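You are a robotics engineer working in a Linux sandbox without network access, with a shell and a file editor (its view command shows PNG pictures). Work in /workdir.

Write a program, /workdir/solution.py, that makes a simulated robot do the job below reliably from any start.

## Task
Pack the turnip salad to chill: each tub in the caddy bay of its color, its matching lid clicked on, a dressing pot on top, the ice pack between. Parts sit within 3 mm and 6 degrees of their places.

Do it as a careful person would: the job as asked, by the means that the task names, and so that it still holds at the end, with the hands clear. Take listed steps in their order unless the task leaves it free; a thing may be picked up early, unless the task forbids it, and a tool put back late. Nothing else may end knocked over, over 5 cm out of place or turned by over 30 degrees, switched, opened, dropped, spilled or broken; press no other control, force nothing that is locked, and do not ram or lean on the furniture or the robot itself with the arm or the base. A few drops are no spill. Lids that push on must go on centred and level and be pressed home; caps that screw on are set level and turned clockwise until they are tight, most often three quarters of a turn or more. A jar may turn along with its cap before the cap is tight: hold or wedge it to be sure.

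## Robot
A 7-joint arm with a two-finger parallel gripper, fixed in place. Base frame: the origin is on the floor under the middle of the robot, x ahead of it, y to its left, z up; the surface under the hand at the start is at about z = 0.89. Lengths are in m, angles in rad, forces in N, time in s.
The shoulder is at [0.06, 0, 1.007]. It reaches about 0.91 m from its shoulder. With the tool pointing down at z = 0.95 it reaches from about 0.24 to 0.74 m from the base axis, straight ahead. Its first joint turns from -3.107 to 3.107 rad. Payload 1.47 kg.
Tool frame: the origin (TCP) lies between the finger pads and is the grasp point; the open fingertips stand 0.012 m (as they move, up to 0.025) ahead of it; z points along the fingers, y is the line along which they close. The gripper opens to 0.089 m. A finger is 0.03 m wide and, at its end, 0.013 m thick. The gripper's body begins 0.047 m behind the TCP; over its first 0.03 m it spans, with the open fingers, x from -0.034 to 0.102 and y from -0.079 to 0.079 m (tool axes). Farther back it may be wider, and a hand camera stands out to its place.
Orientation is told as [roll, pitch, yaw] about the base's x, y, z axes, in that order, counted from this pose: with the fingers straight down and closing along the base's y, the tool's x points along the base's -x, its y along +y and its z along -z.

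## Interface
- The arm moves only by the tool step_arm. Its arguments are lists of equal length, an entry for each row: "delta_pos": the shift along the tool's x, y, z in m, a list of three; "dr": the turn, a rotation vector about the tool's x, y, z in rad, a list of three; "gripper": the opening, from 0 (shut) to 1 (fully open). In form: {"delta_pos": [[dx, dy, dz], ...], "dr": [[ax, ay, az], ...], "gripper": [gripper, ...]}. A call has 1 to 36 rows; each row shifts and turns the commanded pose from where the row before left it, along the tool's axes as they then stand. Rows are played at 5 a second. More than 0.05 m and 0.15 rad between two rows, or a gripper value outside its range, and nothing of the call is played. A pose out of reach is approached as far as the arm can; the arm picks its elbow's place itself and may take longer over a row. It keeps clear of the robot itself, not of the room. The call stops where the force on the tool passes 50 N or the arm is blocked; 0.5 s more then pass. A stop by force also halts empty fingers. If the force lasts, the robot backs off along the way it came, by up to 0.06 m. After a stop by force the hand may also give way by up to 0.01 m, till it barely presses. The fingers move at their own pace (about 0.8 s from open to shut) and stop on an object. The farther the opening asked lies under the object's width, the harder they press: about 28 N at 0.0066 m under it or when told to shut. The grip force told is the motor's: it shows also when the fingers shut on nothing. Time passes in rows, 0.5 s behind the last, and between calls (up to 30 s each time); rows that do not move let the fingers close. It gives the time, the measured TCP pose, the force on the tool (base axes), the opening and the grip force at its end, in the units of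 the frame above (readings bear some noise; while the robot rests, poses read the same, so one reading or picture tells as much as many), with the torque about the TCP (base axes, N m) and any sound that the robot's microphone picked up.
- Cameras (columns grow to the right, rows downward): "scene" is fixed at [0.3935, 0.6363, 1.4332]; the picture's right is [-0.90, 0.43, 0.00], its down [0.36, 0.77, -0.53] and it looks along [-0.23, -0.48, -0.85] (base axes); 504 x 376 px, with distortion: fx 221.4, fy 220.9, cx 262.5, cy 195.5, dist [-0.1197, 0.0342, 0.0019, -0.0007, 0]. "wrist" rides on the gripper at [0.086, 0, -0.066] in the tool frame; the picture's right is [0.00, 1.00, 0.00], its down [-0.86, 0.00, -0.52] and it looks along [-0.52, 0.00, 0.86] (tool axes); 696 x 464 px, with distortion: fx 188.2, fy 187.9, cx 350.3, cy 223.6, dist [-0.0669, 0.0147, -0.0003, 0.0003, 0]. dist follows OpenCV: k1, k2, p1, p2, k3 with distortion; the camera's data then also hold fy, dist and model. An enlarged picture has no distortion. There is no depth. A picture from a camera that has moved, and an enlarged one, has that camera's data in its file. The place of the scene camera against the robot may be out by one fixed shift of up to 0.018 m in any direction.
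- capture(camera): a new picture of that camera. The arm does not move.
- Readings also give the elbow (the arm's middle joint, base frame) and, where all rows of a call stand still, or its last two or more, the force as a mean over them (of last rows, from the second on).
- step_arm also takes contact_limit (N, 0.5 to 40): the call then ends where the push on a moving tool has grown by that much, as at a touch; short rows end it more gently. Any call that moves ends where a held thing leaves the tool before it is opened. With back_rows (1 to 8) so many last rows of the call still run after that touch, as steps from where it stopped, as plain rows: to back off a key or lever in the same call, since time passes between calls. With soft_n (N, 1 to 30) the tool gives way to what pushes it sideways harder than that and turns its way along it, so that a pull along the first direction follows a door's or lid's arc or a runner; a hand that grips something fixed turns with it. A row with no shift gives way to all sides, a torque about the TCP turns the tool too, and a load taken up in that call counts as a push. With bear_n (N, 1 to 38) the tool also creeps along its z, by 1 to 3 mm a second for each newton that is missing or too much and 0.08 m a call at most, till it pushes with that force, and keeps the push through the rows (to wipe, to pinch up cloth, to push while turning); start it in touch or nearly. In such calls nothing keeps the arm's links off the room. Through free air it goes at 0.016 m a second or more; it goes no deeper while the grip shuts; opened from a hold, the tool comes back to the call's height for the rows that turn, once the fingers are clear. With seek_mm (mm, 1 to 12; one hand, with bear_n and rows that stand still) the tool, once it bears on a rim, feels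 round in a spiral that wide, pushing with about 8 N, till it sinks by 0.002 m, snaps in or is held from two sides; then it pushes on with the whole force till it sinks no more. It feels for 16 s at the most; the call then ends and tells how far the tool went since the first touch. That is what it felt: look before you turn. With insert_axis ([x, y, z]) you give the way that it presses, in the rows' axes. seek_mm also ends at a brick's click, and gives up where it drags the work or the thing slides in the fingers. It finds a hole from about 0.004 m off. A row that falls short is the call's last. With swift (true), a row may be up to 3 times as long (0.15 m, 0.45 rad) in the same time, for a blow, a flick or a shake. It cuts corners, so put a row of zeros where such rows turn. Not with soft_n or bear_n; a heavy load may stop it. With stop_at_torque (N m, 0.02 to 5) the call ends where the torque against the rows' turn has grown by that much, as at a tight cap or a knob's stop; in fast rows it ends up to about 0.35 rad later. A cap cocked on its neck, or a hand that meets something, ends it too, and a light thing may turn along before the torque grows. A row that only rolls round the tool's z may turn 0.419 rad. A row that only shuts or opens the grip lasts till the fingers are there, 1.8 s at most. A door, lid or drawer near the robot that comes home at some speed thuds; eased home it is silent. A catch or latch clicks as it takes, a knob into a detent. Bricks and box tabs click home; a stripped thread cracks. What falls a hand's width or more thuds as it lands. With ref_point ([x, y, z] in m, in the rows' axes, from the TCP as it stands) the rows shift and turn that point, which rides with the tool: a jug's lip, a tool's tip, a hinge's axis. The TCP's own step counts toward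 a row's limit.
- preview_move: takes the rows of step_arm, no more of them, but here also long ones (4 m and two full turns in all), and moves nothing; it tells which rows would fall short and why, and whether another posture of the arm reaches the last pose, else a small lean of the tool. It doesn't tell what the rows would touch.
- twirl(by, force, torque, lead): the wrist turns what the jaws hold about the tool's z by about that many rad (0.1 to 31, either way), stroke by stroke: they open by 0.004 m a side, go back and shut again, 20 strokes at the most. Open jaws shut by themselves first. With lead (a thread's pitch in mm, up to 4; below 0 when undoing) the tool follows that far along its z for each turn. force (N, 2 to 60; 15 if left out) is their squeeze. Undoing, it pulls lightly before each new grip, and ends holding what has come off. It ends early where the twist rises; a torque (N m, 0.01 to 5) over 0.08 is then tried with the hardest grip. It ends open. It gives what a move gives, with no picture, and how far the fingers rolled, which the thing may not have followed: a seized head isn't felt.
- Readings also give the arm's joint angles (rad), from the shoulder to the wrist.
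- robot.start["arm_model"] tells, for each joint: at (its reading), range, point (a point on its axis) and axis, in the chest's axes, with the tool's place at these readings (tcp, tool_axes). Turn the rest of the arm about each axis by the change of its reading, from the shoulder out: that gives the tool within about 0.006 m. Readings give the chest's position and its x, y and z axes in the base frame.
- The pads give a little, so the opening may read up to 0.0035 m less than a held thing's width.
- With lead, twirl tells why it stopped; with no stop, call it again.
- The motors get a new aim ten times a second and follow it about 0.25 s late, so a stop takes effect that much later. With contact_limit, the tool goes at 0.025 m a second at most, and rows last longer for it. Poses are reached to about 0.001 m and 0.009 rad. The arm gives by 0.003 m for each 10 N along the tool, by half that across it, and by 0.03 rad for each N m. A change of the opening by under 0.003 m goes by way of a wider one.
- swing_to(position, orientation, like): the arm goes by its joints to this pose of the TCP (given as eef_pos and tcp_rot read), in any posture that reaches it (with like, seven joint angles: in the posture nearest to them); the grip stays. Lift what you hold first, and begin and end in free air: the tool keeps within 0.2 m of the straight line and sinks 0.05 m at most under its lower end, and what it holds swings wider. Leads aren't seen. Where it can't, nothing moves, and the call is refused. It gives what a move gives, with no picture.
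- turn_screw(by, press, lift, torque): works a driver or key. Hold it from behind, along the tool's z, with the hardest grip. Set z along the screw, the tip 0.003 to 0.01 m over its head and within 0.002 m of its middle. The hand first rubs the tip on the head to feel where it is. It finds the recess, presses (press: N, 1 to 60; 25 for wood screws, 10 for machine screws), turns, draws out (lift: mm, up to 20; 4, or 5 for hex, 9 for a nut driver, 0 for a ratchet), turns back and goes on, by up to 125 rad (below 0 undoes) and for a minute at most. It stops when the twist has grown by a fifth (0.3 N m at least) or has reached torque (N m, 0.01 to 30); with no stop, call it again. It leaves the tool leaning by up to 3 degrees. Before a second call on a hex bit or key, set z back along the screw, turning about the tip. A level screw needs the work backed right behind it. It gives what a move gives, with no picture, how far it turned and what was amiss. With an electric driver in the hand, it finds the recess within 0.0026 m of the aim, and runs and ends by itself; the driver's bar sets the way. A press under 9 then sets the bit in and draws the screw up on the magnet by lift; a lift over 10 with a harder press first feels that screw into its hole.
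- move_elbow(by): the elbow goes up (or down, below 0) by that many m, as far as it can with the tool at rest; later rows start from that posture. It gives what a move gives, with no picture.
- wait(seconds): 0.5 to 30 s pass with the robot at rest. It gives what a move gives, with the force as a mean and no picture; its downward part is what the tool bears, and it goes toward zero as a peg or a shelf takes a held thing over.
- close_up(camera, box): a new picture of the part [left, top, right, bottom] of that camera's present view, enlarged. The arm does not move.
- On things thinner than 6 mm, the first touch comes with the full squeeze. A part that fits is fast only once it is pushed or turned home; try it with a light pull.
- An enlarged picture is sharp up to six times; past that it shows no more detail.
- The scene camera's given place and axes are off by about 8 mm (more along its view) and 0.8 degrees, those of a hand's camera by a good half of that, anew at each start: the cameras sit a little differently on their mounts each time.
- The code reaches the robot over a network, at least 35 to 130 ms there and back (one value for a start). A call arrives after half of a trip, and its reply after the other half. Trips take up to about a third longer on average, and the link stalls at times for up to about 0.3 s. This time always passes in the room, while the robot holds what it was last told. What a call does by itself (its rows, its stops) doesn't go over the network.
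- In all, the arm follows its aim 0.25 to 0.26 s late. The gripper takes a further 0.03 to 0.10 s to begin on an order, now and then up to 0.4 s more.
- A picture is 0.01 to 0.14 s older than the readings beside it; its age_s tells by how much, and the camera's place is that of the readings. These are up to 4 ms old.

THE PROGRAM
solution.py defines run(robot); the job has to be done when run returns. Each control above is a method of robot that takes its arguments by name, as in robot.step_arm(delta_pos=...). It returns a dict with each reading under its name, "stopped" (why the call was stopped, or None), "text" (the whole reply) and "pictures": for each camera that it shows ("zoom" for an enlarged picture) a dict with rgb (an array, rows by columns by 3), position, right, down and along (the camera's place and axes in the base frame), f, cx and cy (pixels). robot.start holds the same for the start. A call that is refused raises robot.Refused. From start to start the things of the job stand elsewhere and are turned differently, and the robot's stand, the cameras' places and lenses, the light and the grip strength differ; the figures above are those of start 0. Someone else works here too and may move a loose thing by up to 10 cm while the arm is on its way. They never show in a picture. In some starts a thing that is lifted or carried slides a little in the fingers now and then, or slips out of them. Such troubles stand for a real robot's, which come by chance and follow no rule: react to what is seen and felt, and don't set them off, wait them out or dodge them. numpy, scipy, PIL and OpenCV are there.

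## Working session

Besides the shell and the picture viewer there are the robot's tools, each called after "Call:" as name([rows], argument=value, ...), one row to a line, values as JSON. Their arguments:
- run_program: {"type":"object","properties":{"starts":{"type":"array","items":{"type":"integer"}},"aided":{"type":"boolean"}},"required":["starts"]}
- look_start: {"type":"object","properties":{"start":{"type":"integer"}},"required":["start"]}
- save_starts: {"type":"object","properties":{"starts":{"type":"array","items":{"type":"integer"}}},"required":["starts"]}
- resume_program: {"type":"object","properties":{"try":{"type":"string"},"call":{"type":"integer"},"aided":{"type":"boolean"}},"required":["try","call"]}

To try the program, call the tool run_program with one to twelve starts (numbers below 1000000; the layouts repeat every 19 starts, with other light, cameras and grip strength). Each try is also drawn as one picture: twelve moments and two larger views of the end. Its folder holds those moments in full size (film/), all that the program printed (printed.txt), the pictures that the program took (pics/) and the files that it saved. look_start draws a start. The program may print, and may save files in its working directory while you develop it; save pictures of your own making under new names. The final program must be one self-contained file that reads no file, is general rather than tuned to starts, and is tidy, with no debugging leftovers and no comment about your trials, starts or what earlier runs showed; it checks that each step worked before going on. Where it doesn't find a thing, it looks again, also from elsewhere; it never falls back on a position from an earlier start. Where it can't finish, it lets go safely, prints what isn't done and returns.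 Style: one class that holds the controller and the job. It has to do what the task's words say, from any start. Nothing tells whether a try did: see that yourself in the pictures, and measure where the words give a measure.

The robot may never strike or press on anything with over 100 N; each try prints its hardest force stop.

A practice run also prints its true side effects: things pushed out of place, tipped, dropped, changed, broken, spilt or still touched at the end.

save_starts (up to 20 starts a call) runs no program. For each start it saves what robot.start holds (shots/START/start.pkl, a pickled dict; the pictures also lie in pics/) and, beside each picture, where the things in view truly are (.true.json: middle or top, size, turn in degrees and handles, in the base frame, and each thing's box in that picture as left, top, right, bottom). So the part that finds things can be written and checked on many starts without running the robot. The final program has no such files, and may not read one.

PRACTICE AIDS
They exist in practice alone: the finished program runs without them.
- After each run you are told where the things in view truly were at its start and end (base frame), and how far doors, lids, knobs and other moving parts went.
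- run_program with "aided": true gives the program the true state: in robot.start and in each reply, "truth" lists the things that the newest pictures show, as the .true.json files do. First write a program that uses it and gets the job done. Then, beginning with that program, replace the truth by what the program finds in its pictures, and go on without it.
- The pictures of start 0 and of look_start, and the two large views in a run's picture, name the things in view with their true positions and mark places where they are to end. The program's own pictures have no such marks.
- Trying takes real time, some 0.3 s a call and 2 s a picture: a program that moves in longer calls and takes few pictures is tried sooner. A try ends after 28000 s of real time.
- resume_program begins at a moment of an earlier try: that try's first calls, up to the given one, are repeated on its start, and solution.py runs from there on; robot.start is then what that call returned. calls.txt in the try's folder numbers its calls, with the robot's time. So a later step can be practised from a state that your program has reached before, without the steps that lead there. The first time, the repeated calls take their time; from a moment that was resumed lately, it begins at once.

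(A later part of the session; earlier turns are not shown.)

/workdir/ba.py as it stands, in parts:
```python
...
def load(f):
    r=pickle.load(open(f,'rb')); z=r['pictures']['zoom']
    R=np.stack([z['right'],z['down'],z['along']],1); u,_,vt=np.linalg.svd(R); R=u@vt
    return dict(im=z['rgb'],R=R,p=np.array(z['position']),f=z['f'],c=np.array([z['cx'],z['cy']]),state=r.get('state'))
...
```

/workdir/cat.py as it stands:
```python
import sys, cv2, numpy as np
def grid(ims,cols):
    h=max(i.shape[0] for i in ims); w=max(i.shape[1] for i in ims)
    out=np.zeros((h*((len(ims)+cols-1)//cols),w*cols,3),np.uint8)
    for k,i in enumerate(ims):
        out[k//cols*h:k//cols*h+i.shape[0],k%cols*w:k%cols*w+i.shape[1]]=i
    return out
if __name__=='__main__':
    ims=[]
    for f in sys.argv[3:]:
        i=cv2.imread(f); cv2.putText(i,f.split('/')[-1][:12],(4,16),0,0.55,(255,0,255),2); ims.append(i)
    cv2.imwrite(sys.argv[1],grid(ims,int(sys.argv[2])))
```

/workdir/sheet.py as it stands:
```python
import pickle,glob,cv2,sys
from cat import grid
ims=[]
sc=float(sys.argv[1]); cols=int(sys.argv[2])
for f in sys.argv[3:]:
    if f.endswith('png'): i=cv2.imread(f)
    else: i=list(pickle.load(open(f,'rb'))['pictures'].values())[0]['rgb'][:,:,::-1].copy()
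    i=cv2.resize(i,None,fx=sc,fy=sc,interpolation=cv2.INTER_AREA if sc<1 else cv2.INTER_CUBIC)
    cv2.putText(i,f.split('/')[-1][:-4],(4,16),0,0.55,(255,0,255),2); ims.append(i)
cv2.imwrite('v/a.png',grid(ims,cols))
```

```bash
cd /workdir; R=$(ls -d runs/* | tail -1); cat $R/printed.txt | sed 's/ T \[[^]]*\]//' | cut -c1-330; python3 sheet.py 0.7 4 $R/v*.pkl
```

```text
move err [1.  2.1 1.9] z 1.0219 F [0.1, -0.9, 0.4] w 0.0721 0.1  
move err [-0.3 -1.6 -1.9] z 0.9557 F [0.7, 0.6, 0.0] w 0.0721 0.2  
move err [ 0.  -0.6  0. ] z 0.9516 F [-0.3, 0.2, 0.3] w 0.0721 0.1  
move err [-0.5  0.4  0.8] z 0.9494 F [0.1, -0.3, 0.4] w 0.0721 0.1  
move err [ 0.2 -0.3 -0.9] z 0.9447 F [-0.4, -0.5, -0.5] w 0.0721 0.0  
grip z 0.9449 F [0.5, 0.3, -0.5] w 0.056 27.3  ['mean force: [0.26, 0.24, 0.13]']
move err [-0.8 -1.4 -2.1] z 1.0035 F [-1.0, 0.0, -1.9] w 0.056 27.6  ['mean force: [-0.03, -0.26, -1.08]']
   TRUTH [{'name': 'green salad tub', 'centre': [0.194, 0.505, 0.978], 'size': [0.1, 0.056, 0.052], 'yaw': -46.0, 'tilt': 0, 'foot_top_z': [0.952, 1.005]}]
move err [ 1.9  1.7 -0.6] z 1.005 F [-0.4, -0.6, -1.5] w 0.056 27.2  
move err [0.1 0.3 1.5] z 0.9891 F [0.0, -0.2, -1.9] w 0.056 27.6  
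move err [-0.   0.2  0. ] z 0.9816 F [0.0, 0.3, -0.7] w 0.056 28.0  
move err [-0.   0.1 -0.3] z 0.9783 F [0.5, -0.7, -1.4] w 0.056 27.7  
move err [-1.5  0.   1.1] z 0.9767 F [0.6, -0.3, -1.9] w 0.056 27.5  
move err [ 1.  -1.2 -0.3] z 0.9764 F [-0.2, 1.0, -1.9] w 0.056 27.9  
move err [-0.  -0.8  0.4] z 0.9768 F [-0.7, 0.5, -2.3] w 0.056 27.7  
move err [ 0.5  0.3 -0.3] z 0.9765 F [0.5, 0.5, -1.6] w 0.056 27.8  
move err [0.7 0.1 4.5] z 0.9501 F [-0.6, 1.1, -1.4] w 0.056 27.4 stopped in row 1: the force on the tool changed by as much as was asked; the commanded pose now lies on the row's line, as far along as the tool got ["stopped in row 1: the force on the tool changed by as much as was asked; the commanded pose now lies on the row's 
grip z 0.9504 F [0.7, 0.1, 0.3] w 0.0704 0.1  ['mean force: [-0.12, 0.09, -0.29]']
move err [-1.   1.5  0.3] z 1.0303 F [0.0, 0.7, -0.3] w 0.0704 0.1  
   TRUTH [{'name': 'green salad tub', 'centre': [0.285, 0.285, 0.925], 'size': [0.1, 0.056, 0.052], 'yaw': -48.0, 'tilt': 0, 'foot_top_z': [0.899, 0.951]}]
move err [-1.2 -1.2 -1.1] z 1.0789 F [1.3, 0.0, -0.2] w 0.0704 0.0  
move err [-0.4 -1.2 -1.1] z 1.0789 F [-0.7, 0.8, -0.7] w 0.0526 0.0  
move err [ 1.1 -1.2  2.9] z 0.9444 F [-0.2, -0.7, -0.2] w 0.0526 0.1  
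move err [-1.1  1.5  1. ] z 0.9365 F [-0.6, -0.1, -0.5] w 0.0526 0.1  
move err [ 0.5 -0.3 -1.7] z 0.9308 F [0.4, -1.1, -0.1] w 0.0526 0.1  
move err [-0.   0.3  1. ] z 0.9305 F [0.4, 0.4, 0.2] w 0.0526 0.1  
grip z 0.9303 F [0.6, -0.3, 1.5] w 0.0379 28.0  ['mean force: [-0.22, 0.05, 0.08]']
move err [ 2.4  2.4 -1. ] z 1.029 F [-0.2, -0.5, -0.8] w 0.0379 27.6  ['mean force: [-0.02, -0.52, -0.02]']
   TRUTH [{'name': 'green tub lid', 'centre': [0.558, 0.04, 1.003], 'size': [0.106, 0.062, 0.021], 'yaw': -40.0, 'tilt': 0, 'foot_top_z': [0.993, 1.014]}]
move err [-0.8 -0.9  4.2] z 1.0342 F [0.6, 0.6, 0.1] w 0.0379 27.5  
move err [ 1.5 -1.  -1.7] z 0.9998 F [-0.8, -0.2, 0.9] w 0.0379 27.4  
move err [-1.   0.2 -0.5] z 0.995 F [-0.5, -0.1, -0.8] w 0.0379 27.8  
move err [ 0.3 -0.4  0.1] z 0.9926 F [0.1, 0.5, 0.4] w 0.0379 27.0  
move err [ 0.1 -0.7 -0.7] z 0.9888 F [0.2, 0.0, -0.3] w 0.0379 27.4  
move err [0.5 0.4 0.8] z 0.9896 F [0.1, -0.3, -0.4] w 0.0379 28.0  
move err [-0.6  0.8 -1.2] z 0.9884 F [-0.6, -0.3, -0.3] w 0.0379 27.8  
move err [-0.5  0.8  0.1] z 0.9885 F [0.3, -0.7, -0.3] w 0.0379 27.2  
move err [ 0.5  0.7 11.4] z 0.9809 F [-0.7, 0.4, 1.0] w 0.0379 27.9 stopped in row 1: the force on the tool changed by as much as was asked; the commanded pose now lies on the row's line, as far along as the tool got ["stopped in row 1: the force on the tool changed by as much as was asked; the commanded pose now lies on the row
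grip z 0.9808 F [-1.0, -0.3, 3.7] w 0.0379 28.0  ['mean force: [-0.67, -0.42, 4.03]']
grip z 0.9807 F [-1.6, -1.5, 9.1] w 0.0379 27.7  ['mean force: [-0.5, -0.38, 8.41]']
grip z 0.9797 F [-2.1, -1.1, 12.2] w 0.0379 27.7  ['mean force: [-2.13, -1.95, 13.39]', 'heard: snap']
grip z 0.9792 F [-4.4, -4.3, 19.9] w 0.0379 27.6  ['mean force: [-4.2, -3.85, 18.77]']
grip z 0.9785 F [-5.8, -5.6, 24.4] w 0.0379 27.6  ['mean force: [-6.05, -5.32, 23.97]']
grip z 0.9785 F [-7.6, -7.6, 30.1] w 0.0379 27.9  ['mean force: [-7.38, -7.49, 29.15]']
grip z 0.9783 F [-8.4, -8.7, 34.8] w 0.0379 28.0  ['mean force: [-8.85, -9.02, 34.72]']
move err [-0.2 -0.1 -2. ] z 0.9783 F [-7.8, -6.3, 28.9] w 0.0379 27.7  
grip z 0.9784 F [-0.2, -0.3, 0.2] w 0.0519 0.1  ['mean force: [-0.19, -0.21, 0.18]']
move err [  0.4  -2.1 -15. ] z 1.025 F [0.5, -0.4, -0.1] w 0.0519 0.1  
   TRUTH [{'name': 'green salad tub', 'centre': [0.285, 0.285, 0.925], 'size': [0.1, 0.056, 0.052], 'yaw': -48.0, 'tilt': 0, 'foot_top_z': [0.899, 0.951]}, {'name': 'green tub lid', 'centre': [0.285, 0.285, 0.954], 'size': [0.106, 0.062, 0.021], 'yaw': -48.0, 'tilt': 0, 'foot_top_z': [0.943, 0.964]}]
move err [-1.2  1.9 -2.5] z 1.0375 F [-0.3, -0.1, 0.1] w 0.045 0.0  
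move err [-0.9  2.1  0.7] z 0.9533 F [-0.4, 0.0, 0.2] w 0.045 0.0  
move err [ 1.1 -1.5 -0.7] z 0.9459 F [0.0, -0.3, 0.8] w 0.045 0.1  
move err [-0.6  0.4  0.1] z 0.9437 F [0.8, 0.7, 0.3] w 0.045 0.1  
move err [-0.9 -0.4  0.1] z 0.9407 F [0.0, -0.5, 0.0] w 0.045 0.2  
move err [ 0.7 -0.1 -0.3] z 0.9404 F [0.2, -0.3, -0.9] w 0.045 0.1  
move err [0.6 0.  0.2] z 0.9406 F [0.2, 0.5, 0.7] w 0.045 0.0  
move err [ 0.  -0.9  0.4] z 0.941 F [0.0, -0.6, 0.5] w 0.045 0.1  
grip z 0.9409 F [0.4, -0.4, 0.0] w 0.0308 27.7  ['mean force: [0.06, 0.14, 0.15]']
move err [0.9 0.9 0.4] z 1.0304 F [-0.2, 0.4, -0.7] w 0.0308 27.3  ['mean force: [-0.25, -0.1, 0.08]']
move err [-5.8 -0.4  0.4] z 1.0304 F [0.0, -0.5, -0.5] w 0.0308 27.8  
move err [ 2.5  0.  -0.7] z 1.0269 F [-0.2, 0.1, -0.2] w 0.0308 28.4  
move err [ 1.   0.7 -0.1] z 1.0215 F [-0.2, -0.3, -0.8] w 0.0308 28.0  
move err [-0.3  0.   0.4] z 1.019 F [0.0, 0.9, 0.0] w 0.0308 27.9  
move err [ 0.7 -0.4 -0.9] z 1.0147 F [-0.1, -0.6, -1.2] w 0.0308 27.8  
move err [-0.5  0.3  0.1] z 1.0148 F [-0.5, -0.1, 0.2] w 0.0308 27.9  
move err [ 0.7 -0.5 -0.1] z 1.0147 F [-0.1, 0.6, -0.6] w 0.0308 28.1  
move err [-0.4  0.1  0.1] z 1.0148 F [-0.4, -0.5, 0.3] w 0.0308 27.9  
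move err [ 0.1 -0.7 10.3] z 1.0009 F [-0.2, 0.3, -0.1] w 0.0308 28.2 stopped in row 1: the force on the tool changed by as much as was asked; the commanded pose now lies on the row's line, as far along as the tool got ["stopped in row 1: the force on the tool changed by as much as was asked; the commanded pose now lies on the ro
grip z 1.0009 F [-0.6, 1.1, -0.3] w 0.0455 0.0  ['mean force: [0.03, 0.01, 0.09]']
move err [2.1 0.7 1.4] z 1.0614 F [0.1, -0.3, 0.3] w 0.0455 0.0  
   TRUTH [{'name': 'dressing pot', 'centre': [0.18, 0.354, 0.913], 'size': [0.031, 0.031, 0.038], 'yaw': -46.0, 'tilt': 0, 'foot_top_z': [0.894, 0.932]}, {'name': 'dressing pot', 'centre': [0.214, 0.387, 0.913], 'size': [0.031, 0.031, 0.038], 'yaw': -46.0, 'tilt': 0, 'foot_top_z': [0.894, 0.932]}, {'name': 'dressing pot', 'centr
move err [-2.6  2.   1.3] z 1.0613 F [0.8, -0.3, -0.3] w 0.0399 0.1  
move err [-0.1 -3.6 -1.5] z 0.9904 F [0.0, 0.5, -0.6] w 0.0399 0.1  
move err [-0.2  0.8 -0.8] z 0.9851 F [0.6, 0.6, 0.3] w 0.0399 0.1  
move err [-0.1  0.9 -0. ] z 0.9829 F [0.2, 0.6, 0.3] w 0.0399 0.1  
move err [ 0.9 -0.6  0.9] z 0.9808 F [-0.5, 0.3, -0.6] w 0.0399 0.1  
move err [-0.2 -0.1  0.2] z 0.981 F [-1.0, -0.9, -0.4] w 0.0399 0.0  
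grip z 0.9801 F [0.2, 0.0, 0.7] w 0.0219 28.2  ['mean force: [0.16, -0.04, 0.3]']
move err [0.3 0.4 1.7] z 1.0916 F [0.9, -0.2, -2.9] w 0.0219 28.1  ['mean force: [0.0, -0.13, -2.44]']
move err [ 0.8 -1.9 -0.7] z 1.0892 F [0.1, -0.2, -2.7] w 0.0219 27.7  
move err [-0.2  2.  -1.2] z 1.0207 F [-0.1, 0.6, -3.2] w 0.0219 27.4  
move err [-0.1 -0.5  0.1] z 1.016 F [0.8, 0.1, -2.8] w 0.0219 27.5  
move err [-1.1 -0.1 -0.6] z 1.0123 F [-0.3, -0.5, -2.5] w 0.0219 28.3  
move err [1.  0.5 0.3] z 1.0102 F [-0.4, -0.2, -2.9] w 0.0219 28.2  
move err [ 0.9  0.6 -0.8] z 1.0094 F [0.2, -0.1, -2.4] w 0.0219 27.8  
move err [-0.5  0.1  0.8] z 1.0102 F [0.2, -0.7, -2.8] w 0.0219 27.7  
move err [-0.4  0.1  0. ] z 1.0102 F [0.3, 0.2, -2.4] w 0.0219 27.7  
move err [-0.6 -0.6 10. ] z 0.9849 F [-0.6, 0.0, -0.5] w 0.0219 27.8 stopped in row 1: the force on the tool changed by as much as was asked; the commanded pose now lies on the row's line, as far along as the tool got ["stopped in row 1: the force on the tool changed by as much as was asked; the commanded pose now lies on the ro
grip z 0.984 F [-0.3, -0.7, 0.5] w 0.0345 0.1  ['mean force: [0.03, 0.06, 0.1]']
move err [ 3.5 -1.2  2.6] z 1.0826 F [0.2, -0.4, -0.4] w 0.0345 0.1  
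   TRUTH [{'name': 'ice pack', 'centre': [0.363, 0.283, 0.942], 'size': [0.16, 0.022, 0.086], 'yaw': -48.0, 'tilt': 0, 'foot_top_z': [0.899, 0.985]}]
```

View /workdir/v/a.png

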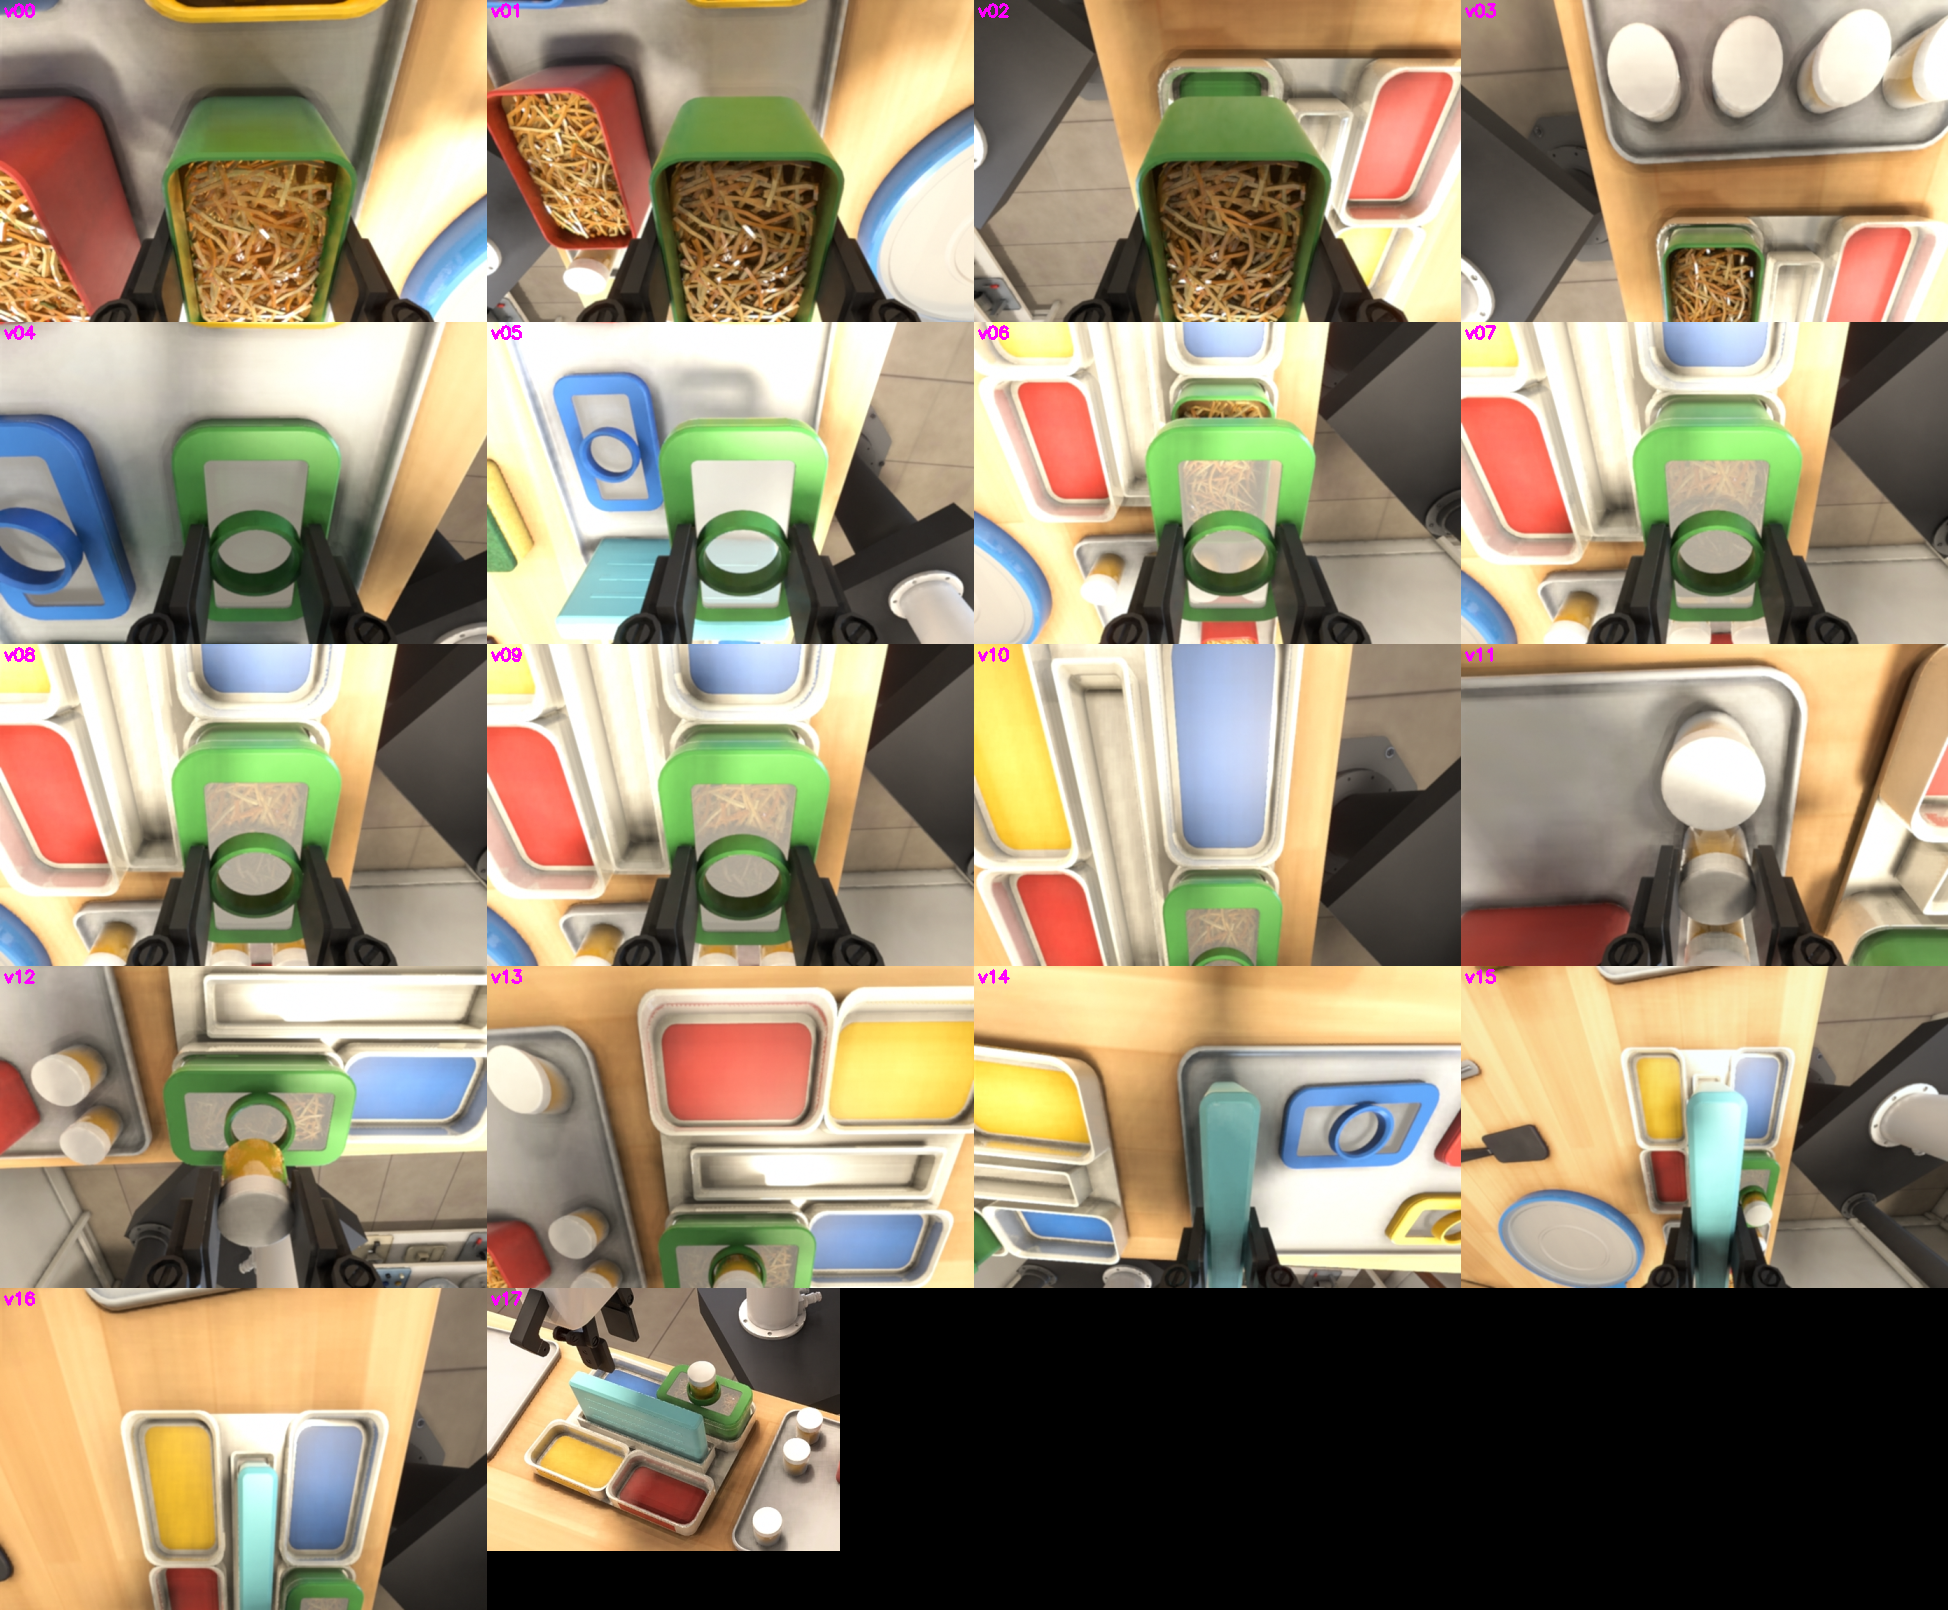

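```bash
cd /workdir; python3 - <<'E'
import pickle,cv2
from cat import grid
def g(r,i,box,s):
    im=pickle.load(open(f'runs/{r:03d}_start0/v{i:02d}.pkl','rb'))['pictures']['zoom']['rgb'][:,:,::-1]
    return cv2.resize(im[box[1]:box[3],box[0]:box[2]],None,fx=s,fy=s,interpolation=cv2.INTER_CUBIC)
cv2.imwrite('v/a.png',grid([g(6,11,(240,240,480,460),2.6),g(6,12,(240,220,480,440),2.6),g(5,16,(110,200,360,430),2.5),g(6,17,(230,80,430,260),3.1),g(4,9,(200,80,500,380),2),g(6,5,(230,120,550,440),1.9)],3))
E
```

```text
(no output)
```

View /workdir/v/a.png

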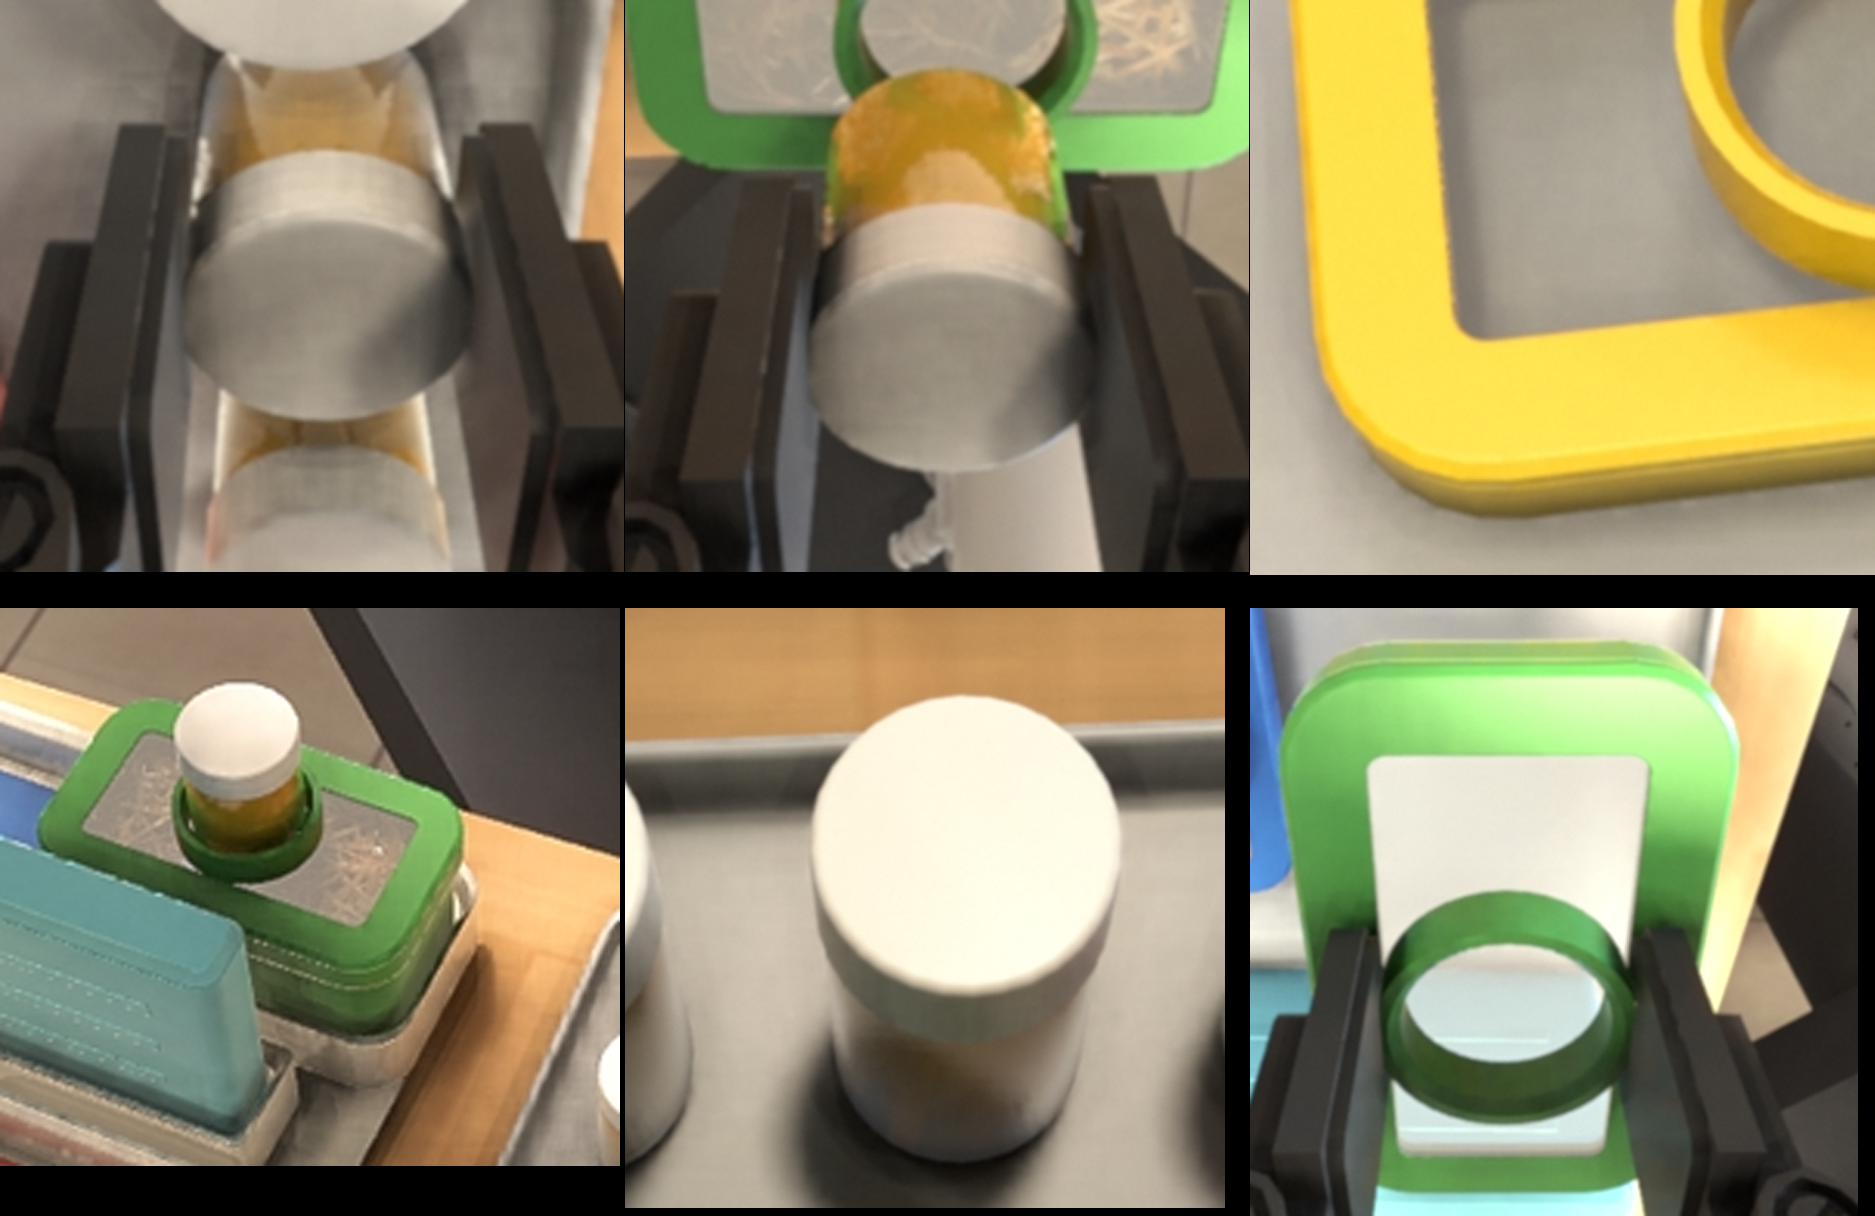

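```bash
cd /workdir; python3 - <<'E'
import pickle,cv2,numpy as np
from cat import grid
ims=[]
for s in range(19):
    d=pickle.load(open(f'shots/{s}/start.pkl','rb'))
    im=d['pictures']['wrist']['rgb'][:300,100:600,::-1].copy()
    im=cv2.resize(im,None,fx=0.95,fy=0.95,interpolation=cv2.INTER_AREA)
    cv2.putText(im,str(s),(5,25),0,1,(0,0,255),2); ims.append(im)
cv2.imwrite('v/a.png',grid(ims,4))
E
```

```text
(no output)
```

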